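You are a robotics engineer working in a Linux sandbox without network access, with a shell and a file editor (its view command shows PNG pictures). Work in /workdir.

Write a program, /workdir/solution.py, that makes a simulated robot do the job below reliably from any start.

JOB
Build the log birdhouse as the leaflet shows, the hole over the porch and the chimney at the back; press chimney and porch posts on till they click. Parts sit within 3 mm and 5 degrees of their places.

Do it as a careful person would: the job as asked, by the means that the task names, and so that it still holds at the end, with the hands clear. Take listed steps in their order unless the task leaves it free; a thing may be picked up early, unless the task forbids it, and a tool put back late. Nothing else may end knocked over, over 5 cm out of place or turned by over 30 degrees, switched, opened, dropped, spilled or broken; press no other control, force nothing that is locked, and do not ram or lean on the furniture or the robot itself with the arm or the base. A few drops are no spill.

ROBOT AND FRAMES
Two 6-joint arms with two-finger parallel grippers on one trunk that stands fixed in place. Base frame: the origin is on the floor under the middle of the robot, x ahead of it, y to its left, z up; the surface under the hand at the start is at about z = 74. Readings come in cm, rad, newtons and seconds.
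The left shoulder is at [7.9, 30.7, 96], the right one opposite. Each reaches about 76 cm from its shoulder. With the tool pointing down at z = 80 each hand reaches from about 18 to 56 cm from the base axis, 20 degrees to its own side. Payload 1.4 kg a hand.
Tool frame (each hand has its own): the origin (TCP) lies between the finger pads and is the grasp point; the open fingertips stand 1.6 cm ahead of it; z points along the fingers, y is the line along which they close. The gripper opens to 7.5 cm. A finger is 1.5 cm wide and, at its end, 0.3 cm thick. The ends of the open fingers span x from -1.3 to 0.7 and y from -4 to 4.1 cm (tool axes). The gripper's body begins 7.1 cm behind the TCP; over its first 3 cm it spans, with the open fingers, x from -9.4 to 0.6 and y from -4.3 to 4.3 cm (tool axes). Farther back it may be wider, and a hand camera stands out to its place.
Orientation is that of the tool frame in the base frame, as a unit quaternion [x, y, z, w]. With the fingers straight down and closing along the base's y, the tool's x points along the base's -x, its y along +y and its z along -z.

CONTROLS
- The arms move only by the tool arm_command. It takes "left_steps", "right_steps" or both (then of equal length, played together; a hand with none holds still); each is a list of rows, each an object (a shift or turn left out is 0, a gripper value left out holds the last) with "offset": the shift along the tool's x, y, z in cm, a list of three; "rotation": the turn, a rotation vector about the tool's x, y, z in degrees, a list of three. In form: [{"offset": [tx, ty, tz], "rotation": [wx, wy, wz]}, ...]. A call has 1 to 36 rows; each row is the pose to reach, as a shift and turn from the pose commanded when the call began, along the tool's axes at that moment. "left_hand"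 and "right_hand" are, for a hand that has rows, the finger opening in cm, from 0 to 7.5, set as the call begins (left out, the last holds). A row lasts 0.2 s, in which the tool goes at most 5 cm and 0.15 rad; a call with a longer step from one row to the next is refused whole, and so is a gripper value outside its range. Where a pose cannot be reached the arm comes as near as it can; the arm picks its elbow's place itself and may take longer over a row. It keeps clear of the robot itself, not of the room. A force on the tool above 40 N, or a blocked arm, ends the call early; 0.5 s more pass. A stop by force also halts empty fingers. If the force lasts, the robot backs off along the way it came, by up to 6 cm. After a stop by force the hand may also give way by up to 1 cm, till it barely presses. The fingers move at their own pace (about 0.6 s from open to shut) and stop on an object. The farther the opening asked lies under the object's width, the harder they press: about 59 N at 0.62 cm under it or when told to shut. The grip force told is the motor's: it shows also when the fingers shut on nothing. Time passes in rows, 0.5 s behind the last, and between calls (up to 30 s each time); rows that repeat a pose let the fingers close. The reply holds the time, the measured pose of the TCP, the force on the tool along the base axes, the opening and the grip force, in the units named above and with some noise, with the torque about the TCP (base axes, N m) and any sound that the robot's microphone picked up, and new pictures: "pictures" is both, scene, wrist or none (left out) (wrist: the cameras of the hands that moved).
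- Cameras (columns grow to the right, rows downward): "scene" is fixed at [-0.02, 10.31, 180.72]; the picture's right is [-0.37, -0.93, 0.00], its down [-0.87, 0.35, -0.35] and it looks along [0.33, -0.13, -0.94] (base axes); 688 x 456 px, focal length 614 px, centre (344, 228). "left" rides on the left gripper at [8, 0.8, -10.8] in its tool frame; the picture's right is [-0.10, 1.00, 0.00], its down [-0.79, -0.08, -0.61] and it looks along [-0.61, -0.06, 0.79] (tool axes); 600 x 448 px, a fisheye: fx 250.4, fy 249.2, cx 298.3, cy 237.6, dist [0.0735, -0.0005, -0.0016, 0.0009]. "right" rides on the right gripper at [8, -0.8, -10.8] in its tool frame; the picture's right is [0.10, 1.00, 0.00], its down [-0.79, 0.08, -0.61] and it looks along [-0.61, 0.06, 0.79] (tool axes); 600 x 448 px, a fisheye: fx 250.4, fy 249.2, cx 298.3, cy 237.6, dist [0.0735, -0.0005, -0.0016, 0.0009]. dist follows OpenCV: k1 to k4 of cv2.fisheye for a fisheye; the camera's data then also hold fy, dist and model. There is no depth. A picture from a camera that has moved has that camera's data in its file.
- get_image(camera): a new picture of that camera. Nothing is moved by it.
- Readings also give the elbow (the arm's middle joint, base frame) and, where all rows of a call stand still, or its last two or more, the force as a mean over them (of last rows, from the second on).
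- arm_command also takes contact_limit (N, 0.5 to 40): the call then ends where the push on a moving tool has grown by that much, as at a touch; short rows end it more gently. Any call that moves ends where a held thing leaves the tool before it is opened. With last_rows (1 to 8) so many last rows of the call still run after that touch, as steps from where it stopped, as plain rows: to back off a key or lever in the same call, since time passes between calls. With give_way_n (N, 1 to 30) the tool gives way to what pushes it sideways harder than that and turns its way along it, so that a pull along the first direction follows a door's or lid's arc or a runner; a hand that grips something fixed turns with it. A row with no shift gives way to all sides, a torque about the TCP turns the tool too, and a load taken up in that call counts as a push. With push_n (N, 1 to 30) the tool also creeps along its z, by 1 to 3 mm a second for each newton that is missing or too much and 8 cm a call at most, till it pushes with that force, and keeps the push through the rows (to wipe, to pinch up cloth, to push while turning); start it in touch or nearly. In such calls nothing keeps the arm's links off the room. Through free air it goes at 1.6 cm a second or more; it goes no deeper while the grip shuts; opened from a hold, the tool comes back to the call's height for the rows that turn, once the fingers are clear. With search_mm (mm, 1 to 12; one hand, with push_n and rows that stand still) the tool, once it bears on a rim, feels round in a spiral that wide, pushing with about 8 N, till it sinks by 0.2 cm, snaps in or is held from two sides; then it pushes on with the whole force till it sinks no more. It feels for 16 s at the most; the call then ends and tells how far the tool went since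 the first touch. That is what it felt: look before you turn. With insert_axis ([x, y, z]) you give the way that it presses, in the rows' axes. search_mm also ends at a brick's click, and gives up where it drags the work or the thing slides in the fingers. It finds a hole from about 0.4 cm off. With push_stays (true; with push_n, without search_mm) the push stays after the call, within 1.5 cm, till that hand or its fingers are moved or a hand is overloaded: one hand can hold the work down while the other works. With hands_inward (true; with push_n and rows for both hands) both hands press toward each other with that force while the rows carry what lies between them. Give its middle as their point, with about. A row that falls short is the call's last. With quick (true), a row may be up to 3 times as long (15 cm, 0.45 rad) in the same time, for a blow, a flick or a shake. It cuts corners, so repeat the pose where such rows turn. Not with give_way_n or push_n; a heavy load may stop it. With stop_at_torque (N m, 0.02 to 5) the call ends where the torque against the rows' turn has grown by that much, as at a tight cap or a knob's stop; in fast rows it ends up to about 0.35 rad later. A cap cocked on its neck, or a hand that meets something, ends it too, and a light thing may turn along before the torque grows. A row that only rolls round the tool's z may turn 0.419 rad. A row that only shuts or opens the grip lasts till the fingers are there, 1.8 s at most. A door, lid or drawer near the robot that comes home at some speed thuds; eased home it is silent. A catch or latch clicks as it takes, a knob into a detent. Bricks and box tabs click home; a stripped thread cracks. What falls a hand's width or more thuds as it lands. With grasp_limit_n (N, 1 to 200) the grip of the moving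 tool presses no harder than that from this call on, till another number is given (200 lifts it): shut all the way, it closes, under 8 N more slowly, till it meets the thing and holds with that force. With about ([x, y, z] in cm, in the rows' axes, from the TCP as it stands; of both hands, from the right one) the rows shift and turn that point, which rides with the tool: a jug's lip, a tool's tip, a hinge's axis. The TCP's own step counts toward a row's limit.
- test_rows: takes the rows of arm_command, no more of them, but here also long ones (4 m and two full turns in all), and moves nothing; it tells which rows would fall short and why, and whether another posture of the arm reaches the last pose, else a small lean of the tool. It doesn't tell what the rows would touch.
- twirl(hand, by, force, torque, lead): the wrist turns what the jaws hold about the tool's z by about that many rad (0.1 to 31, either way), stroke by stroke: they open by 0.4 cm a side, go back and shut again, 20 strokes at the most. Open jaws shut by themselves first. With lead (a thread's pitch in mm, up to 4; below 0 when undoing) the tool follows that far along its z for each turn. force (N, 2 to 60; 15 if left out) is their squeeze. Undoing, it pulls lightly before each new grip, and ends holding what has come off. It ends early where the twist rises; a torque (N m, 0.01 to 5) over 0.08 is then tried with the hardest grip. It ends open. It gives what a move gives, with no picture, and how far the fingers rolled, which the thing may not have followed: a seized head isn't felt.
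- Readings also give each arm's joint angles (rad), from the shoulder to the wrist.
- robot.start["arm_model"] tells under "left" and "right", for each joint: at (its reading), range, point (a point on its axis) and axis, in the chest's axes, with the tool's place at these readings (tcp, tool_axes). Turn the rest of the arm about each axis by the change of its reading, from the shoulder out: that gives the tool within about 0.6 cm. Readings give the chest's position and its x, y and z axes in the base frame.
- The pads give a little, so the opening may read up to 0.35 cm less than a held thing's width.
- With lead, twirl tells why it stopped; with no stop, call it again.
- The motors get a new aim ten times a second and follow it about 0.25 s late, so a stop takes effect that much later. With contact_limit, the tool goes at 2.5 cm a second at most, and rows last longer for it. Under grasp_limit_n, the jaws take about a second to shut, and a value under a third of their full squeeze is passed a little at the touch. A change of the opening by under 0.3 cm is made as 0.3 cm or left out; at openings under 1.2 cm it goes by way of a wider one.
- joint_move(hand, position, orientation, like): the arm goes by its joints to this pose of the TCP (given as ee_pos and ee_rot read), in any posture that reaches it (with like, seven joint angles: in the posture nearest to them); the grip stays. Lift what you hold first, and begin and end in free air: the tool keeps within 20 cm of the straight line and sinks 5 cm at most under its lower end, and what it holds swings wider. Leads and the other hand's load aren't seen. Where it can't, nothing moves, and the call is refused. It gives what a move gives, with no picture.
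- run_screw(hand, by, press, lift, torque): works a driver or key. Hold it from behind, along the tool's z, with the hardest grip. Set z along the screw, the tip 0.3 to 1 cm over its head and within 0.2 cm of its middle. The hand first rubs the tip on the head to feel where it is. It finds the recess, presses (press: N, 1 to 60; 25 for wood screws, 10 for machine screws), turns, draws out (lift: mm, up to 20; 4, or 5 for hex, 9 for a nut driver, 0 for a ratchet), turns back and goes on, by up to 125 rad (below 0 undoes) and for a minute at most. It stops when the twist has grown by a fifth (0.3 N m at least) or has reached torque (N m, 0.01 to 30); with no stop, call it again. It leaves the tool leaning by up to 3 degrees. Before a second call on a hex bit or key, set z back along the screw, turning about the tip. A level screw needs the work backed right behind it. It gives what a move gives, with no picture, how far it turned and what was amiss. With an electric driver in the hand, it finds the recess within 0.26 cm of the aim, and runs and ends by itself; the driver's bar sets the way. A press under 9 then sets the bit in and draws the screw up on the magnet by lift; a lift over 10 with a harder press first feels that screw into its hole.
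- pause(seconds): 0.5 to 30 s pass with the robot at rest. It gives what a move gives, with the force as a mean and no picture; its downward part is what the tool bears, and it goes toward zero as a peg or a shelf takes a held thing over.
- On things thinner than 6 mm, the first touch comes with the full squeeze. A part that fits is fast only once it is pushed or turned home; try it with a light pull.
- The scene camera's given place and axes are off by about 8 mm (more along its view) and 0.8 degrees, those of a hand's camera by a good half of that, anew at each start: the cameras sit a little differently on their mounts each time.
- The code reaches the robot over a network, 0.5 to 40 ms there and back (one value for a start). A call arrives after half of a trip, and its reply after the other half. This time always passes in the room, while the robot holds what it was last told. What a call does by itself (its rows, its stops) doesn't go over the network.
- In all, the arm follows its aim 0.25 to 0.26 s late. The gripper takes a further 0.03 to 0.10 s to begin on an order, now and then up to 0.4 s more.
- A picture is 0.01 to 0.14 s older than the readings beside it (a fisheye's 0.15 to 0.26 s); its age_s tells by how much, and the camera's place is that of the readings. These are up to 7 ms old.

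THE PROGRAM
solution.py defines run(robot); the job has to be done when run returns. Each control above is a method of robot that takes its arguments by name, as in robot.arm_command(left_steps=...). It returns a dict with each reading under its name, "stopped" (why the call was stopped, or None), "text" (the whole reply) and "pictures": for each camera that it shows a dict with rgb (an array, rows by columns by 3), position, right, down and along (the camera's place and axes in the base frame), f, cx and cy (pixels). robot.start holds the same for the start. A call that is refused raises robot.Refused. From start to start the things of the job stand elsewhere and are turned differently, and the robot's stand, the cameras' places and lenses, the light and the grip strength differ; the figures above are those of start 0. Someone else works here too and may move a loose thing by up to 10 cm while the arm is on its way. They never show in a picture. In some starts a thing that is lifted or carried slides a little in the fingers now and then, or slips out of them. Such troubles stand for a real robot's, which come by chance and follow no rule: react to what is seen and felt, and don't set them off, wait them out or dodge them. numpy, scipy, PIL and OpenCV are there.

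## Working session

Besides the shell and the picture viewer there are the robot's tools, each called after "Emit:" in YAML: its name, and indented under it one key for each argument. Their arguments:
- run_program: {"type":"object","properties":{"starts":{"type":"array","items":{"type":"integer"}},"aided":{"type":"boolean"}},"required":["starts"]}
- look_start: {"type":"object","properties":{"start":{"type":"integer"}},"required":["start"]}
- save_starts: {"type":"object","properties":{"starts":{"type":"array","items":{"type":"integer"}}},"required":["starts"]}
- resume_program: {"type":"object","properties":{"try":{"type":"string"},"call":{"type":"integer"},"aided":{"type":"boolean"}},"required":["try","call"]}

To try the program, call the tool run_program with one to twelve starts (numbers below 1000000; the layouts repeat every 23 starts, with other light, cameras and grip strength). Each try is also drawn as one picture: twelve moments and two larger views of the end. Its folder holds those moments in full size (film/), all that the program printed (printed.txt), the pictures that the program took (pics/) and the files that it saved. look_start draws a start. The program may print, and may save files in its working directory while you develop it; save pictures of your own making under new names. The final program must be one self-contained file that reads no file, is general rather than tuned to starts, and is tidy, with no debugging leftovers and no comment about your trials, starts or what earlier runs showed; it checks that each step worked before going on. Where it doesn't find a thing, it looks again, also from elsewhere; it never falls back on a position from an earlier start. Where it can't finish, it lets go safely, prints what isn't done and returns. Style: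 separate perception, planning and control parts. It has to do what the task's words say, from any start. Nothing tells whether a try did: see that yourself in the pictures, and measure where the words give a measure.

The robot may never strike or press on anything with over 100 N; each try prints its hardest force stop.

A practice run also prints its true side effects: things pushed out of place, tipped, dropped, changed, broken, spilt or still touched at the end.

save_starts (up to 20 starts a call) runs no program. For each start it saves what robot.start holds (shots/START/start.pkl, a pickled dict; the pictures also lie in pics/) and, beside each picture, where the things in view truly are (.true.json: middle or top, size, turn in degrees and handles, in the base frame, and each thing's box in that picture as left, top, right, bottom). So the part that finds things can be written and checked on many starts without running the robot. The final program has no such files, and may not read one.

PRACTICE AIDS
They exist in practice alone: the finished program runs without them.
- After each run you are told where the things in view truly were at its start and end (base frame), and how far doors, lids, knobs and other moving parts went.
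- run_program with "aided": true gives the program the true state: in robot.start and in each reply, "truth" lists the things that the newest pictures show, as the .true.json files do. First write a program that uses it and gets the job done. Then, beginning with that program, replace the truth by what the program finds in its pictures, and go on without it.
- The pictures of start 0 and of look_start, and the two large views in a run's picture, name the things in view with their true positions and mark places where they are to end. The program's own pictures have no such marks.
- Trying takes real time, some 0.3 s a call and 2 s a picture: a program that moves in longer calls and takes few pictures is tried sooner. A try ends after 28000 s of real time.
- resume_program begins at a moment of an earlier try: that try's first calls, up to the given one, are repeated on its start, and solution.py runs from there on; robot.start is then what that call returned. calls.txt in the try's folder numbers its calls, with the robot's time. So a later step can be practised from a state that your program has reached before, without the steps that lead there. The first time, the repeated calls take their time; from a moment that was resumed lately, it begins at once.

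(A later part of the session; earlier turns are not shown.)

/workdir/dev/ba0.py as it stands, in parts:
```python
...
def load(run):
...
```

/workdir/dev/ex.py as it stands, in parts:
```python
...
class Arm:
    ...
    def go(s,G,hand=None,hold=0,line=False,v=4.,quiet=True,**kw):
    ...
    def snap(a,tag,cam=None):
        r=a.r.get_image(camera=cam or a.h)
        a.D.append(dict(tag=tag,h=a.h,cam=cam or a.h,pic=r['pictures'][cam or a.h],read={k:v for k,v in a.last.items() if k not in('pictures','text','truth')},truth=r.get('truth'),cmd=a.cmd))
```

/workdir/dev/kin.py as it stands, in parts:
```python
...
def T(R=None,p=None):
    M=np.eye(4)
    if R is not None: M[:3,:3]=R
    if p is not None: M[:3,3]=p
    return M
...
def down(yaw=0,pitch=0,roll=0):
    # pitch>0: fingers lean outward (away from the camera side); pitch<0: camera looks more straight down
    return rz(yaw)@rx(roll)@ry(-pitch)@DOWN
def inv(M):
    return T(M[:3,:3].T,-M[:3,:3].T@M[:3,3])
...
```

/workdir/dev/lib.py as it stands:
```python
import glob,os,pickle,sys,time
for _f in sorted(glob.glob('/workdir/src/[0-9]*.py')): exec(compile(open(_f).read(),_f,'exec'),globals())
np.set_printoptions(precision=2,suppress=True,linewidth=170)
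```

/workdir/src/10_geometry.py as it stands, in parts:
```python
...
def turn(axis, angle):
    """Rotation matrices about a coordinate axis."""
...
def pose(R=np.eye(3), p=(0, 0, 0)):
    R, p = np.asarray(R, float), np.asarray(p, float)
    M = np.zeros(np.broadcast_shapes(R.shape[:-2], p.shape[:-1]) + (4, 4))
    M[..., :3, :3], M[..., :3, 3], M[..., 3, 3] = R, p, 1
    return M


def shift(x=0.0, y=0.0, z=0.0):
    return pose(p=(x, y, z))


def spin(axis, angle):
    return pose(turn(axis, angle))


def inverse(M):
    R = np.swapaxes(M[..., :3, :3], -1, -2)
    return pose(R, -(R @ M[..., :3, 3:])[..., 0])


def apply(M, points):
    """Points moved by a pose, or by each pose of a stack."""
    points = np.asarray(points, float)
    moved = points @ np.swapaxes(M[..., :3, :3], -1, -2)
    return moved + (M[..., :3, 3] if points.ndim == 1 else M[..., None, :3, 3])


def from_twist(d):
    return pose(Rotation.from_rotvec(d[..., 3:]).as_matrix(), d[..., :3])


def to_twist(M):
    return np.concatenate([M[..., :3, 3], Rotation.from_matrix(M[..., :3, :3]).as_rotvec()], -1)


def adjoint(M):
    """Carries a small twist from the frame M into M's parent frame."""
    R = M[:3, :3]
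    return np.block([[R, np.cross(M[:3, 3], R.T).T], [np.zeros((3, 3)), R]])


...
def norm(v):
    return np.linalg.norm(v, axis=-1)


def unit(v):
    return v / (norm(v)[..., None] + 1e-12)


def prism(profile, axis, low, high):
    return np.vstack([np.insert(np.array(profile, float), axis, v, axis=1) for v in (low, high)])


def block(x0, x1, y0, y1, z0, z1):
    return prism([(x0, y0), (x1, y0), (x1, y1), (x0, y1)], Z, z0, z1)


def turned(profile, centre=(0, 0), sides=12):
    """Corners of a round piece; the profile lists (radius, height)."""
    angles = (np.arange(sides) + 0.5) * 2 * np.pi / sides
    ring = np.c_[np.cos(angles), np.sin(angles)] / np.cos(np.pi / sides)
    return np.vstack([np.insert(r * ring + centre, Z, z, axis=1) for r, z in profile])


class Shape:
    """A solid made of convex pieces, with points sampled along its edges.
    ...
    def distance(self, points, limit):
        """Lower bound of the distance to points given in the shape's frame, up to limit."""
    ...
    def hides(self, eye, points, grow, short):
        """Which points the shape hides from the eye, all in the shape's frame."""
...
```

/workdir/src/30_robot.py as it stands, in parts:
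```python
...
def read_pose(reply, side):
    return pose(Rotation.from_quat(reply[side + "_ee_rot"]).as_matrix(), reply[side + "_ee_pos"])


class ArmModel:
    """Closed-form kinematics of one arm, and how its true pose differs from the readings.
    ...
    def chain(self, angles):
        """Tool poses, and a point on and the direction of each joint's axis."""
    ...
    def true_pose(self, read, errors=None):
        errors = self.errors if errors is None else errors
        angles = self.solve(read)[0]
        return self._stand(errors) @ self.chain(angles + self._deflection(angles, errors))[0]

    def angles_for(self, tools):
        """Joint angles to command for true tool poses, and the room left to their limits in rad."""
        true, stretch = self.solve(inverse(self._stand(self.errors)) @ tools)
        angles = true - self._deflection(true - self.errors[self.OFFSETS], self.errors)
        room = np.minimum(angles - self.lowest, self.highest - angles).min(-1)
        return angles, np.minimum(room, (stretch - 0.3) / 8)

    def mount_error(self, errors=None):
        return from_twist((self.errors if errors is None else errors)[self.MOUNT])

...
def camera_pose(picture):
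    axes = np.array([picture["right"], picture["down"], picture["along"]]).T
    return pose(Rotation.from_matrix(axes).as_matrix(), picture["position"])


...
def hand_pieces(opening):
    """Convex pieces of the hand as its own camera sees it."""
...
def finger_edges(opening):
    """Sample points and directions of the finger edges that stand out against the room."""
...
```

View /tmp/m1.png

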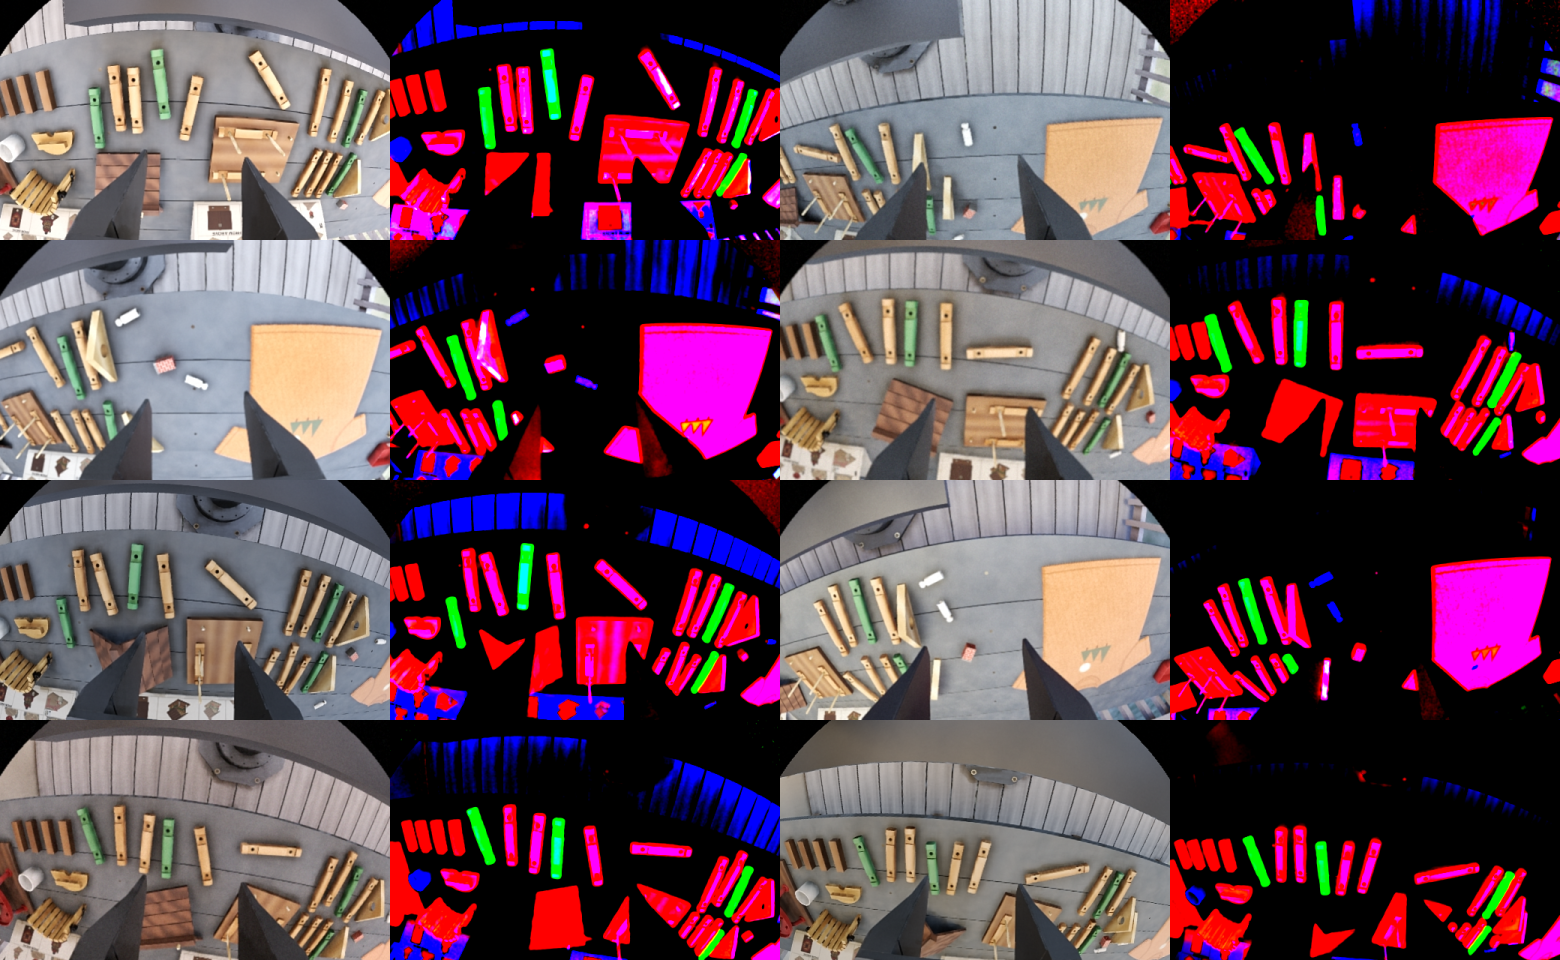

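```bash
cd /workdir/src
cat > 20_kit.py <<'E'
# =============================================================================
# The kit: the parts' shapes, and their places as the leaflet shows them
# =============================================================================

TABLE = 74.0
PLATE = 1.5                     # thickness of the floor
HOUSE_Y = 2.4                   # middle of the walls on the floor; the porch is toward -y
DOWEL_X, DOWEL_Y, DOWEL_TOP = 5.5, 4.2, 10.8
NOTCH = 1.1
PORCH_PEGS = [(side * 5.05, -7.75) for side in (1, -1)]
WARM, GREEN, BRIGHT, SOLID = range(4)
HALF_TURN = spin(Z, np.pi)


def log_pieces(axis, half_length, hole, lowest=-1.0):
    """A notched log along an axis; a sill is one cut off at its middle."""
    def cut(profile):
        return [(u, max(v, lowest)) for u, v in profile]
    body = cut([(s * u, t * v) for s in (1, -1) for t in (1, -1) for u, v in ((1, 0.58), (0.55, 1))])
    waist = cut([(s, t * 0.45) for s in (1, -1) for t in (1, -1)])
    pieces = [prism(body, axis, NOTCH - hole, hole - NOTCH)]
    for end in (1, -1):
        pieces += [prism(waist, axis, end * (hole - NOTCH), end * (hole + NOTCH)),
                   prism(body, axis, end * (hole + NOTCH), end * half_length)]
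    return pieces


def log_shape(half_length, hole):
    rims = [((end * hole, 0, up * 0.45), (0, 0, up), 0.34) for end in (1, -1) for up in (1, -1)]
    return Shape(log_pieces(X, half_length, hole), rims)


def floor_shape():
    pieces = [block(-8.5, 8.5, -9.6, 9.6, 0, PLATE)]
    for x in (DOWEL_X, -DOWEL_X):
        pieces += [p + (x, HOUSE_Y, PLATE) for p in log_pieces(Y, 6.5, DOWEL_Y, lowest=-0.05)]
        pieces += [turned([(0.3, PLATE + 0.4), (0.3, 10.48), (0.15, DOWEL_TOP)], (x, HOUSE_Y + y))
                   for y in (DOWEL_Y, -DOWEL_Y)]
    pieces += [turned([(0.3, PLATE - 0.1), (0.3, PLATE + 0.8), (0.2, PLATE + 1.0)], peg) for peg in PORCH_PEGS]
    return Shape(pieces)


def gable_shape():
    return Shape([prism([(-7.8, 0), (7.8, 0), (7.8, 0.85), (0, 7.34), (-7.8, 0.85)], Y, -0.8, 0.8)])


def roof_shape():
    pieces = [prism([(0, 8.6), (0, 7.9), (s * 9.3, 0), (s * 9.65, 0.45)], Y, -7.6, 7.6) for s in (1, -1)]
    pieces += [block(-0.8, 0.8, -7.6, 7.6, 7.9, 9.7), turned([(0.3, 9.6), (0.3, 10.7)], (0, 3.8))]
    return Shape(pieces)


def chimney_shape():
    return Shape([block(-1.2, 1.2, -1.2, 1.2, 0, 3.2)], step=0.15)


def post_shape():
    return Shape([turned([(0.9, 0), (0.9, 3.2)], sides=8), turned([(0.65, 3.6), (0.65, 4.5)], sides=8)], step=0.15)


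class Kind:
    """One sort of part. Rests are groups of poses on the table that look alike from afar."""

    def __init__(self, name, count, shape, colour, rests, outline=None):
        self.name, self.count, self.shape, self.colour, self.rests = name, count, shape, colour, rests
        self.hull = Shape([shape.corners if outline is None else outline], step=1.0)


def quarter_turns(rest, count=4):
    return [spin(Z, k * 2 * np.pi / count) @ rest for k in range(count)]


def lying(shape):
    """The shape on its side, its z along the table's x."""
    return shift(-shape.middle[Z], 0, shape.high[X]) @ spin(Y, np.pi / 2)


LONG_SHAPE, SHORT_SHAPE, FLOOR_SHAPE = log_shape(7.8, DOWEL_X), log_shape(6.5, DOWEL_Y), floor_shape()
CHIMNEY_SHAPE, POST_SHAPE = chimney_shape(), post_shape()
LOG_RESTS = [[shift(z=1)]]
FLOOR = Kind("floor", 1, FLOOR_SHAPE, WARM, [quarter_turns(pose())], FLOOR_SHAPE.pieces[0])
LONG_PLAIN = Kind("long plain log", 6, LONG_SHAPE, WARM, LOG_RESTS)
LONG_GREEN = Kind("long green log", 2, LONG_SHAPE, GREEN, LOG_RESTS)
SHORT_PLAIN = Kind("short plain log", 4, SHORT_SHAPE, WARM, LOG_RESTS)
SHORT_GREEN = Kind("short green log", 2, SHORT_SHAPE, GREEN, LOG_RESTS)
GABLE = Kind("gable", 2, gable_shape(), WARM, [[pose()]])
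ROOF = Kind("roof", 1, roof_shape(), WARM, [quarter_turns(pose(), 2)])
CHIMNEY = Kind("chimney", 1, CHIMNEY_SHAPE, WARM, [quarter_turns(lying(CHIMNEY_SHAPE))])
POST = Kind("porch post", 2, POST_SHAPE, BRIGHT, [quarter_turns(lying(POST_SHAPE), 2)])
PARTS = [LONG_PLAIN, LONG_GREEN, SHORT_PLAIN, SHORT_GREEN, GABLE, ROOF, CHIMNEY, POST]


class Thing:
    """A part and where it is."""

    def __init__(self, kind, where):
        self.kind, self.shape, self.pose = kind, kind.shape, where

    @property
    def middle(self):
        return apply(self.pose, self.shape.middle)

    def at(self, where):
        return Thing(self.kind, where)


E
cat > 40_perception.py <<'E'
# =============================================================================
# Perception: pictures, edge fits, finding parts, and calibration
# =============================================================================

def ramp(value, low, high):
    return np.clip((value - low) / (high - low), 0, 1)


def sample(image, pixels, how=cv2.INTER_LINEAR):
    """Image values at a 2-D array of pixel positions; zero outside."""
    return cv2.remap(image, np.ascontiguousarray(pixels, np.float32), None, how)


class View:
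    """A fisheye picture of a wrist camera, with the pose of the camera and its hand."""

    def __init__(self, model, reply, picture):
        self.model, self.opening = model, reply[model.side + "_width"]
        self.read = read_pose(reply, model.side)
        self.given_mount = inverse(self.read) @ camera_pose(picture)
        self.focal = np.array([picture["f"], picture["fy"]])
        self.centre = np.array([picture["cx"], picture["cy"]]) - 0.5
        self.distortion = np.r_[np.array(picture["dist"])[::-1], 1]
        self.rgb = picture["rgb"]
        red, green, blue = np.moveaxis(self.rgb.astype(np.float32), 2, 0)
        tones = np.dstack([(red + green + blue) / 3, red - blue, 1.5 * green - 0.75 * (red + blue)])
        self.tones = cv2.GaussianBlur(tones, (0, 0), 0.6)
        self.wobble = np.zeros(6)
        self._colours = None
        self.place()
        self.open = self._open_pixels()

    def camera_for(self, errors):
        return self.model.true_pose(self.read, errors) @ self.given_mount @ self.model.mount_error(errors)

    def place(self):
        self.camera = self.camera_for(self.model.errors) @ from_twist(self.wobble)
        self.tool = self.camera @ inverse(self.given_mount @ self.model.mount_error())
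        self.eye = self.camera[:3, 3]

    def pixels_of(self, local):
        """Pixel positions of points in the camera's frame."""
        across = np.hypot(local[..., X], local[..., Y]) + 1e-9
        angle = np.arctan2(across, local[..., Z])
        scale = angle * np.polyval(self.distortion, angle * angle) / across
        return local[..., :2] * scale[..., None] * self.focal + self.centre

    def project(self, points):
        return self.pixels_of((points - self.eye) @ self.camera[:3, :3])

    def _open_pixels(self):
        """Mask of the pixels inside the lens that the hand does not cover."""
        mask = np.zeros(self.rgb.shape[:2], np.uint8)
        cv2.circle(mask, tuple(int(c) for c in self.centre), 296, 1, -1)
        for piece in hand_pieces(self.opening):
            points = (piece[:, None] + piece[None]).reshape(-1, 3) / 2
            outline = cv2.convexHull(self.project(apply(self.tool, points)).round().astype(np.int32))
            cv2.fillConvexPoly(mask, outline, 0)
        return cv2.erode(mask, np.ones((7, 7)), borderValue=0).astype(np.float32)

    def shows(self, points):
        """Which points fall on open pixels."""
        if not len(points):
            return np.zeros(0, bool)
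        return sample(self.open, self.project(points)[None], cv2.INTER_NEAREST)[0] > 0

    @property
    def colours(self):
        """How warm, green, bright and unlike the table each pixel is, from 0 to 1."""
        if self._colours is None:
            self._colours = self._classify()
        return self._colours

    def _classify(self):
        smooth = cv2.GaussianBlur(self.rgb.astype(np.float32), (0, 0), 0.8)
        red, green, blue = np.moveaxis(np.log(smooth + 15) - 0.6 * np.log(268 - smooth), 2, 0)
        tint = np.dstack([red - blue, green - (red + blue) / 2, (red + green + blue) / 3])
        spots = np.array(list(itertools.product(np.arange(30, 62), np.arange(-45, 46), [TABLE])))
        spots = spots[self.shows(spots)]
        seen = sample(tint, self.project(spots)[None])[0] if len(spots) > 50 else tint[self.open > 0]
        table = np.median(seen[seen[:, 0] <= np.median(seen[:, 0])], axis=0)
        tint[..., 2] -= table[2]
        tint[..., :2] -= table[:2] * np.exp(0.5 * np.minimum(tint[..., 2:], 0))
        bare = (np.abs(tint) < (0.22, 0.08, 0.5)).all(2) * self.open
        local = cv2.resize(np.dstack([tint * bare[..., None], bare]), None, fx=0.25, fy=0.25,
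                           interpolation=cv2.INTER_AREA)
        local = cv2.resize(cv2.GaussianBlur(local, (0, 0), 6), self.open.shape[::-1])
        warmth, greenness, light = np.moveaxis(tint - local[..., :3] / (local[..., 3:] + 0.02), 2, 0)
        green = ramp(greenness - 0.3 * np.maximum(warmth, 0), 0.12, 0.24) * (1 - ramp(light, 0.9, 1.3))
        warm, bright = ramp(warmth, 0.18, 0.34), ramp(light, 0.2, 0.45)
        solid = np.maximum.reduce([warm, green, bright])
        return np.dstack([np.maximum(warm, bright) * (1 - green), green, bright * (1 - ramp(warmth, 0.3, 0.6)),
                          solid]).astype(np.float32)

    def hidden(self, points, things, own=None):
        """Which points lie behind any of the things."""
        hidden = np.zeros(len(points), bool)
        for thing in things:
            into, rest = inverse(thing.pose), np.flatnonzero(~hidden)
            grow, short = (-0.01, 0.05) if thing is own else (0.04, 0.3)
            hidden[rest] = thing.shape.hides(apply(into, self.eye), apply(into, points[rest]), grow, short)
        return hidden


class Edges:
    """Model edge points of one rigid body that a view should show, and where it shows them."""

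    def __init__(self, view, points, tangents):
        self.view, self.points, self.tangents = view, points, tangents

    @classmethod
    def of(cls, view, body, others):
        """The edges of a body, which is a list of things; the first one gives the frame."""
        points, tangents = [], []
        for thing in body:
            shape = thing.shape
            toward = unit(apply(inverse(thing.pose), view.eye) - shape.points)
            facing = np.sort([(toward * shape.left).sum(1), (toward * shape.right).sum(1)], axis=0)
            keep = np.flatnonzero((facing[1] > 0) & ((facing[0] <= 0) | shape.sharp & (facing[0] > 0.25)))
            keep = keep[view.shows(apply(thing.pose, shape.points[keep]))]
            keep = keep[~view.hidden(apply(thing.pose, shape.points[keep]), list(body) + list(others), thing)]
            local = inverse(body[0].pose) @ thing.pose
            points.append(apply(local, shape.points[keep]))
            tangents.append(shape.tangents[keep] @ local[:3, :3].T)
        return cls(view, np.vstack(points), np.vstack(tangents))

    def search(self, relative, reach):
        """Finds the picture's edge near each point, for the body at a pose in the camera's frame."""
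        expected = self.view.pixels_of(apply(relative, self.points))
        along = unit(self.view.pixels_of(apply(relative, self.points + 0.01 * self.tangents)) - expected)
        self.normals = along[:, ::-1] * (-1, 1)
        offsets = np.arange(-reach - 1.5, reach + 1.6, 0.5)
        lines = expected[:, None] + offsets[:, None] * self.normals[:, None]
        profile = sum(sample(self.view.tones, lines + side * along[:, None], cv2.INTER_CUBIC)
                      for side in (-1.2, 0, 1.2)) / 3
        slope = norm(profile[:, 2:] - profile[:, :-2])
        before, here, after = slope[:, :-2], slope[:, 1:-1], slope[:, 2:]
        merit = here * (here >= before) * (here > after) * np.exp(-0.5 * (offsets[2:-2] / (0.62 * reach)) ** 2)
        best = np.arange(len(merit)), merit.argmax(1)
        bend = np.minimum(before[best] - 2 * here[best] + after[best], -1e-3)
        found = offsets[2:-2][best[1]] + np.clip(0.25 * (before[best] - after[best]) / bend, -0.5, 0.5)
        self.pixels = expected + found[:, None] * self.normals
        self.strength = np.where(merit[best] > 0, here[best], 0)

    def misses(self, relative):
        return ((self.pixels - self.view.pixels_of(apply(relative, self.points))) * self.normals).sum(1)

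    def equations(self, relative, tolerance):
        """Normal equations for a twist of the body, with far misses weighted down."""
        miss = self.misses(relative)
        slopes = np.stack([miss - self.misses(relative @ pose(p=1e-3 * axis)) for axis in np.eye(3)], 1) * 1e3
        jacobian = np.c_[slopes, np.cross(self.points, slopes)]
        weight = 0.8 * ramp(self.strength, 3, 25) ** 2 / (1 + (miss / tolerance) ** 2) ** 2
        return jacobian.T * weight @ jacobian, jacobian.T @ (weight * miss)

    def agreement(self, relative):
        """From 0 to 1 for each point: how surely the picture has an edge there."""
        return ramp(self.strength, 4, 12) * (1 - ramp(np.abs(self.misses(relative)), 0.7, 1.5))


COARSE, MEDIUM, FINE = (10, 7, 5, 3, 2, 2), (5, 3, 2, 2), (3, 2, 2)
ON_TABLE = np.array([1.0, 1.0, 0.08, 0.15 * DEG, 0.15 * DEG, 10 * DEG])
FREE = np.array([1.0, 1.0, 1.0, 4 * DEG, 4 * DEG, 10 * DEG])
WOBBLE = np.array([0.04] * 3 + [0.07 * DEG] * 3)


class Fit:
    """Moves a body from its given pose till its edges lie on those of the views.

    The spread tells how far it may be off, along and about the given axes.
    The support is the share of its expected edges that the pictures confirm.
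    """

    def __init__(self, views, body, others=(), spread=ON_TABLE, reaches=MEDIUM, axes=np.eye(3)):
        start = self.pose = body[0].pose
        into_axes = adjoint(pose(axes.T @ start[:3, :3]))
        prior = into_axes.T / spread ** 2 @ into_axes
        self.edges = [e for e in (Edges.of(view, body, others) for view in views) if len(e.points) >= 8]
        for reach in reaches:
            for edges in self.edges:
                edges.search(self.relative(edges), reach)
            for _ in range(2):
                stiffness, pull = prior, -prior @ to_twist(inverse(start) @ self.pose)
                for edges in self.edges:
                    matrix, vector = self._equations(edges, 0.4 * reach, shaky=len(self.edges) > 1)
                    stiffness, pull = stiffness + matrix, pull + vector
                self.pose = self.pose @ from_twist(np.linalg.solve(stiffness, pull))
        agreement = np.concatenate([[]] + [e.agreement(self.relative(e)) for e in self.edges])
        self.count, self.support = len(agreement), agreement.sum() / (len(agreement) + 5)

    def relative(self, edges):
        return inverse(edges.view.camera) @ self.pose

    def _equations(self, edges, tolerance, shaky):
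        matrix, vector = edges.equations(self.relative(edges), tolerance)
        if not shaky:
            return matrix, vector
        carry = adjoint(inverse(self.relative(edges)))
        soften = np.linalg.inv(np.eye(6) + matrix @ (carry * WOBBLE ** 2) @ carry.T)
        return soften @ matrix, soften @ vector


def best_views(views, thing, others, count):
    """The views that show a thing largest and most fully."""
    probes = apply(thing.pose, thing.kind.hull.points[::3])
    probes += 0.15 * (thing.middle - probes)
    rated = []
    for view in views:
        shown = view.shows(probes)
        if shown.mean() > 0.3:
            shown[shown] = ~view.hidden(probes[shown], others)
            offset = view.eye - thing.middle
            rated.append((shown.mean() ** 2 * (0.3 + unit(offset)[Z]) / norm(offset) ** 2, view))
    return [view for merit, view in sorted(rated, key=lambda r: -r[0])[:count] if merit > 0]


def colour_share(views, thing, others=()):
    """How much of what the views show at a thing's place has its colour."""
    probes = apply(thing.pose, thing.kind.hull.points)
    probes += 0.3 * (probes.mean(0) - probes)
    values = [np.zeros(1)]
    for view in views:
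        shown = probes[view.shows(probes)]
        shown = shown[~view.hidden(shown, others)]
        if len(shown):
            values.append(sample(view.colours, view.project(shown)[None])[0, :, thing.kind.colour])
    return np.concatenate(values).mean()


class Map:
    """What the views show at a few heights over the table, as seen from above."""

    CELL, HEIGHTS = 0.4, (1.0, 3.5, 6.0)

    def __init__(self, views, others=(), low=(12, -64), high=(80, 60), heights=HEIGHTS):
        xs, ys = (np.arange(a, b, self.CELL) for a, b in zip(low, high))
        self.cells = np.stack(np.meshgrid(xs, ys, indexing="ij"), -1)
        self.heights = heights
        masks = [self._mask(view, others) for view in views]
        self.layers = [self._layer(views, masks, TABLE + height) for height in heights]

    @staticmethod
    def _mask(view, others):
        mask = view.open.copy()
        for piece in (apply(thing.pose, p) for thing in others for p in thing.shape.pieces):
            if apply(inverse(view.camera), piece)[:, Z].min() > 0:
                cv2.fillConvexPoly(mask, cv2.convexHull(view.project(piece).round().astype(np.int32)), 0)
        return mask

    def _layer(self, views, masks, z):
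        points = np.insert(self.cells, Z, z, axis=-1)
        total, weights = 0.7e-3, 1e-3
        for view, mask in zip(views, masks):
            pixels, offset = view.project(points), view.eye - points
            weight = (sample(mask, pixels) * (30 / norm(offset)) ** 2 * unit(offset)[..., Z] ** 2)[..., None]
            total, weights = total + weight * sample(view.colours, pixels), weights + weight
        return ramp(total / weights, 0.45, 0.92).astype(np.float32)

    def candidates(self, kind, rest, count):
        """The best matches (score, pose on the table) of a kind in a resting pose."""
        reach = int(kind.hull.radius / self.CELL) + 4
        grid = np.stack(np.meshgrid(*[np.arange(-reach, reach + 1) * self.CELL] * 2, indexing="ij"), -1)
        yaws = np.arange(0, np.pi, (15 if kind.hull.radius < 4 else 6) * DEG)
        scores = np.array([self._match(kind, spin(Z, yaw) @ rest, grid) for yaw in yaws])
        best, found = scores.max(0), []
        for _ in range(count):
            cell = np.unravel_index(best.argmax(), best.shape)
            where = pose(turn(Z, yaws[scores[:, cell[0], cell[1]].argmax()]), np.r_[self.cells[cell], TABLE])
            found.append((best[cell], where))
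            offsets = np.insert(self.cells.reshape(-1, 2), Z, TABLE + self.heights[0], axis=1)
            taken = kind.hull.distance(apply(inverse(where @ rest), offsets), 1.5) < 1.2
            best[taken.reshape(best.shape)] = -1
        return found

    def _match(self, kind, where, grid):
        distances = [kind.hull.distance(apply(inverse(where), np.insert(grid.reshape(-1, 2), Z, z, axis=1)), 3)
                     .reshape(grid.shape[:2]) for z in self.heights]
        inside = [(d < -0.1) / (np.array(distances) < -0.1).sum() for d in distances]
        around = [(d > 0.35) & (distances[0] < 1.1) for d in distances]
        score = 0
        for layer, body, ring, share in zip(self.layers, inside, around, (0.7, 0.2, 0.1)):
            if body.any():
                score = score + cv2.filter2D(layer[..., kind.colour], -1, body)
            score = score - share * cv2.filter2D(layer[..., SOLID], -1, ring / ring.sum())
        return score


def level(thing):
    """The pose of the thing resting on the table that is nearest to its own."""
    rest = max(itertools.chain(*thing.kind.rests), key=lambda r: r[Z, :3] @ thing.pose[Z, :3])
    flat = thing.pose @ inverse(rest)
    yaw = np.arctan2(flat[Y, X] - flat[X, Y], flat[X, X] + flat[Y, Y])
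    return pose(turn(Z, yaw), (flat[X, 3], flat[Y, 3], TABLE)) @ rest


def overlap(a, b):
    """Whether two things would take up the same room."""
    probes = [apply(inverse(q.pose) @ p.pose, (p.kind.hull.points + p.kind.hull.points.mean(0)) / 2)
              for p, q in ((a, b), (b, a))]
    return min(b.kind.hull.distance(probes[0], 1).min(), a.kind.hull.distance(probes[1], 1).min()) < 0


def find_parts(views, wanted, known):
    """Finds loose parts on the table; wanted maps kinds to counts, known things stay out."""
    chart, rated = Map(views, known), []
    for kind, count in wanted.items():
        for rests in kind.rests if count else ():
            for score, where in chart.candidates(kind, rests[0], count + 3):
                if score < 0.3:
                    break
                chosen = best_views(views, Thing(kind, where @ rests[0]), known, 3)
                fit = max((Fit(chosen, [Thing(kind, where @ rest)], known, reaches=COARSE[1:]) for rest in rests),
                          key=lambda f: f.support)
                thing = Thing(kind, level(Thing(kind, fit.pose)))
                thing.merit = fit.support + 0.5 * score, fit.support, score
                if fit.support > 0.35 and colour_share(chosen, thing, known) > 0.5:
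                    rated.append(thing)
    found = []
    for thing in sorted(rated, key=lambda t: -t.merit[0] - 0.02 * t.shape.radius):
        room = sum(t.kind is thing.kind for t in found) < wanted[thing.kind]
        if room and not any(overlap(thing, other) for other in found + list(known)):
            found.append(thing)
    return found


def find_floor(view, near=None):
    """The floor's fit in one view whose camera may be some degrees off, or None."""
    middle, half = (near[:2, 3], 20) if near is not None else (np.array([46, 0]), 42)
    chart, fits = Map([view], (), middle - half, middle + half, heights=(PLATE - 0.3,)), []
    for _, where in chart.candidates(FLOOR, pose(), 3 if near is None else 1):
        turns = [where @ rest for rest in FLOOR.rests[0]]
        if near is not None:
            turns = [min(turns, key=lambda t: gap(t, near)[1])]
        for start in turns + ([near] if near is not None else []):
            rough = Fit([view], [Thing(FLOOR, start)], spread=FREE, reaches=COARSE[:4])
            fits.append(Fit([view], [Thing(FLOOR, rough.pose)], spread=FREE))
    best = max(fits, key=lambda f: f.support)
    return best if best.support > 0.5 and best.count > 150 else None


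def measure_mount(model, views):
    """Finds the camera's true mount from the fingers; returns the information on it."""
    prior = np.diag(model.SPREAD[model.MOUNT] ** -2)
    fingers = [Edges(view, *finger_edges(view.opening)) for view in views]
    for reach in (14, 10) + COARSE + FINE:
        stiffness, pull = prior, -prior @ model.errors[model.MOUNT]
        for edges in fingers:
            mount = edges.view.given_mount @ model.mount_error()
            edges.search(inverse(mount), reach)
            matrix, vector = edges.equations(inverse(mount), 0.5 * reach)
            carry = adjoint(mount)
            stiffness, pull = stiffness + carry.T @ matrix @ carry, pull - carry.T @ vector
        model.errors[model.MOUNT] += np.linalg.solve(stiffness, pull)
    return stiffness


class Calibration:
    """Fits the arms' errors and the poses of things on the table to what many views show."""

    def __init__(self, models, mount_information):
        self.models, self.size = list(models), len(ArmModel.SPREAD)
        self.expected = [model.errors.copy() for model in self.models]
        self.priors = [np.diag(ArmModel.SPREAD ** -2) for _ in self.models]
        for prior, information in zip(self.priors, mount_information):
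            prior[ArmModel.MOUNT, ArmModel.MOUNT] = information
        self.sightings = []

    def add(self, thing, edges, relative, tolerance=0.8):
        self.sightings.append((edges.view, thing, relative, *edges.equations(relative, tolerance)))

    def refine(self, views, things, reaches):
        """Looks for the things' edges in all views and fits everything to them, again and again."""
        seen = [(thing, Edges.of(view, [thing], [t for t in things if t is not thing]))
                for view in views for thing in things if norm(thing.middle - view.eye) < 48]
        seen = [(thing, edges) for thing, edges in seen if len(edges.points) > 20]
        for reach in reaches:
            self.sightings = []
            for thing, edges in seen:
                relative = inverse(edges.view.camera) @ thing.pose
                edges.search(relative, reach)
                if reach > 2 or edges.agreement(relative).mean() > 0.35:
                    self.add(thing, edges, relative, 0.4 * reach)
            self.solve(1)

    def solve(self, rounds):
        views = list(dict.fromkeys(s[0] for s in self.sightings))
        things = list(dict.fromkeys(s[1] for s in self.sightings))
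        sizes = [self.size] * len(self.models) + [6] * len(views) + [3] * len(things)
        index = dict(zip(self.models + views + things, np.split(np.arange(sum(sizes)), np.cumsum(sizes)[:-1])))
        for _ in range(rounds):
            step = np.linalg.solve(*self._equations(views, things, index, sum(sizes)))
            for model in self.models:
                model.errors += step[index[model]]
            for view in views:
                view.wobble += step[index[view]]
                view.place()
            for thing in things:
                x, y, yaw = step[index[thing]]
                thing.pose = pose(turn(Z, yaw) @ thing.pose[:3, :3], thing.pose[:3, 3] + (x, y, 0))

    def _equations(self, views, things, index, size):
        stiffness, pull = np.eye(size) * 1e-2, np.zeros(size)

        def add(keys, jacobian, matrix, vector):
            where = np.concatenate([index[key] for key in keys])
            stiffness[np.ix_(where, where)] += jacobian.T @ matrix @ jacobian
            pull[where] += jacobian.T @ vector

        for model, prior, expected in zip(self.models, self.priors, self.expected):
            add([model], np.eye(self.size), prior, prior @ (expected - model.errors))
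        slopes = {}
        for view in views:
            weight = np.diag(WOBBLE ** -2) / (1 + ((view.wobble / WOBBLE) ** 2).sum() / 40)
            add([view], np.eye(6), weight, -weight @ view.wobble)
            cameras = np.array([view.camera_for(view.model.errors + 1e-5 * e) for e in np.eye(self.size + 1, self.size)])
            slopes[view] = np.c_[to_twist(inverse(cameras[-1]) @ cameras[:-1]).T * 1e5, np.eye(6)]
        for view, thing, seen, matrix, vector in self.sightings:
            relative = inverse(view.camera) @ thing.pose
            jacobian = np.c_[-adjoint(inverse(relative)) @ slopes[view],
                             adjoint(pose(thing.pose[:3, :3].T))[:, [0, 1, 5]]]
            add([view.model, view, thing], jacobian, matrix, vector - matrix @ to_twist(inverse(seen) @ relative))
        return stiffness, pull


E
cat >> ../dev/lib.py <<'E'
def draw(view,things,sc=2,col=(255,0,255),crop=None):
    im=cv2.resize(view.rgb[...,::-1],None,fx=sc,fy=sc,interpolation=cv2.INTER_CUBIC)
    for t in things:
        e=Edges.of(view,[t],[o for o in things if o is not t])
        for u in view.project(apply(t.pose,e.points)): cv2.circle(im,tuple(int(round(x*16)) for x in (u+.5)*sc-.5),10,col,-1,cv2.LINE_AA,4)
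    return im
def zoom(view,P,half,things=(),n=380,gamma=1):
    z=unit(P-view.eye); x=unit(np.cross(z,[0,0,1])); y=np.cross(z,x); d=norm(P-view.eye)
    g=(np.arange(n)+.5)/n*2*half-half; W=P+g[None,:,None]*x+g[:,None,None]*y; im=sample(np.ascontiguousarray(view.rgb[...,::-1]),view.project(W),cv2.INTER_CUBIC)
    if gamma!=1: im=((im/255.)**gamma*255).astype(np.uint8)
    for t in things:
        e=Edges.of(view,[t],[o for o in things if o is not t]); Q=apply(t.pose,e.points)-view.eye; Q=Q*(d/(Q@z))[:,None]
        for u in (np.c_[Q@x,Q@y]+half)/(2*half)*n-.5: cv2.circle(im,tuple(int(round(a*16)) for a in u),11,(255,0,255),-1,cv2.LINE_AA,4)
    return im
def grid(ims,cols,out='/tmp/m1.png',scale=1):
    ims=list(ims)+[np.zeros_like(ims[0])]*(-len(ims)%cols); M=np.vstack([np.hstack(ims[i:i+cols]) for i in range(0,len(ims),cols)])
    cv2.imwrite(out,M if scale==1 else cv2.resize(M,None,fx=scale,fy=scale,interpolation=cv2.INTER_AREA))
def yaw_of(M): return np.degrees(np.arctan2(M[1,0],M[0,0]))
E
cd /workdir; cat > solution.py <<'E'
import sys,os
sys.path.insert(0,'/workdir/dev')
from ex import *
SURVEY=[(36,12,99,-25,-8,0),(44,8,96,-35,5,0),(30,6,97,-40,-18,0),(40,6,94,-50,25,0),(44,12,96,15,0,-15),(42,18,98,-85,-5,-20),(38,22,97,-25,10,25),(47,26,98,-5,0,0),(28,26,98,0,-28,0),(40,40,97,-10,-10,0),(42,38,96,-70,-10,0)]
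def run(robot):
    L,R=Arm(robot,'left'),Arm(robot,'right')
    for A,s in((L,1),(R,-1)): A.go(T(down(-10*s,-10),[27,36*s,102]),hand=2.5,hold=3); A.snap('fing')
    for A,s in((L,1),(R,-1)):
        for x,y,z,yaw,p,l in SURVEY:
            A.go(T(down(yaw*s,p,l*s),[x,y*s,z]),hand=7.5,hold=2); A.snap('sv')
        A.go(T(down(-10*s,-10),[27,36*s,102]))
    pickle.dump(dict(start=robot.start,D=L.D+R.D),open('data.pkl','wb'))
E
cat > /tmp/a.py <<'E'
import sys; sys.path.insert(0,'/workdir/dev')
from lib import *
exec([l for l in open('/workdir/solution.py') if l.startswith('SURVEY')][0])
st=pickle.load(open('/workdir/shots/0/start.pkl','rb')); A=ArmModel(st,'left')
for x,y,z,*a in SURVEY+[(27,36,102,-10,-10,0)]:
    q,r=A.angles_for(aim((x,y,z),*a)); print(np.degrees(q).round(),round(r,2),(aim((x,y,z),*a)@A.mount())[:3,3])
E
python3 /tmp/a.py
```

```text
[-30.  53.  41. -20.  -1.   5.] -0.14 [ 30.51  15.49 110.84]
[-30.  41.  25. -11.  -0.  -5.] 0.01 [ 37.15  13.83 106.09]
[-44.  45.  37. -26.  -1.   4.] -0.26 [ 27.25   9.41 109.78]
[-34.  71.  78.  32.  -7. -14.] 0.76 [ 33.02  15.63 100.42]
[-17.  56.  52.   5. -13.  33.] 0.29 [ 35.3   13.41 106.24]
[-22.  28.   0. -48.  -5. -64.] -0.63 [ 46.09  25.45 108.51]
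[-27.  78.  83.  15.  25.  -3.] 0.46 [ 27.79  23.28 105.75]
[ -6.  41.  21. -20.  -0.   1.] -0.15 [ 39.06  27.54 108.83]
[ -7.  67.  74. -21.  -3.   6.] -0.16 [ 25.98  26.84 111.33]
[ 12.  52.  45. -16.   4. -22.] -0.08 [ 34.2   41.88 109.06]
[  2.  64.  65.  -2.   9. -72.] 0.18 [ 40.73  43.96 108.06]
[ 10.  84.  78. -15.   3. -19.] -0.06 [ 21.2   37.88 114.06]
```

```bash
cd /workdir; sed -i 's/^SURVEY=.*/SURVEY=[(36,12,96,-25,-2,0),(43,9,94,-35,8,0),(28,9,93,-40,-15,0),(40,6,94,-50,25,0),(43,12,95,15,0,-12),(40,18,95,-80,12,-2),(38,22,96,-25,8,25),(47,25,94,-5,3,0),(30,26,92,0,-20,0),(41,40,95,-10,-5,0),(41,37,96,-70,-10,0)]/; s/down(-10\*s,-10),\[27,36\*s,102\]/down(0,0),[27,37*s,100]/' solution.py; sed -i 's/(27,36,102,-10,-10,0)/(27,37,100,0,0,0)/' /tmp/a.py; python3 /tmp/a.py
```

```text
[-30.  61.  59.  -4.  -0.   5.] 0.14 [ 29.42  16.   107.1 ]
[-30.  52.  48.   4.  -1.  -5.] 0.28 [ 35.73  15.12 103.6 ]
[-43.  58.  66.  -7.  -1.   3.] 0.08 [ 24.74  12.84 105.54]
[-34.  71.  78.  32.  -7. -14.] 0.76 [ 33.02  15.63 100.42]
[-19.  57.  55.   5. -10.  34.] 0.3 [ 34.44  12.89 105.42]
[-20.  70.  72.   7. -11. -59.] 0.33 [ 39.38  28.16 103.88]
[-27.  76.  83.  15.  25.  -2.] 0.46 [ 28.03  23.02 105.06]
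[-7. 49. 44. -2.  0.  2.] 0.17 [ 38.51  26.59 104.39]
[-7. 67. 83. -3. -2.  6.] 0.15 [ 26.15  26.84 104.92]
[ 12.  55.  53.  -7.   2. -22.] 0.09 [ 34.19  42.06 106.49]
[  0.  66.  69.  -1.   9. -70.] 0.19 [ 39.73  42.96 108.06]
[ 15.  92.  88.  -4.  -0. -15.] 0.14 [ 18.96  37.84 110.83]
```

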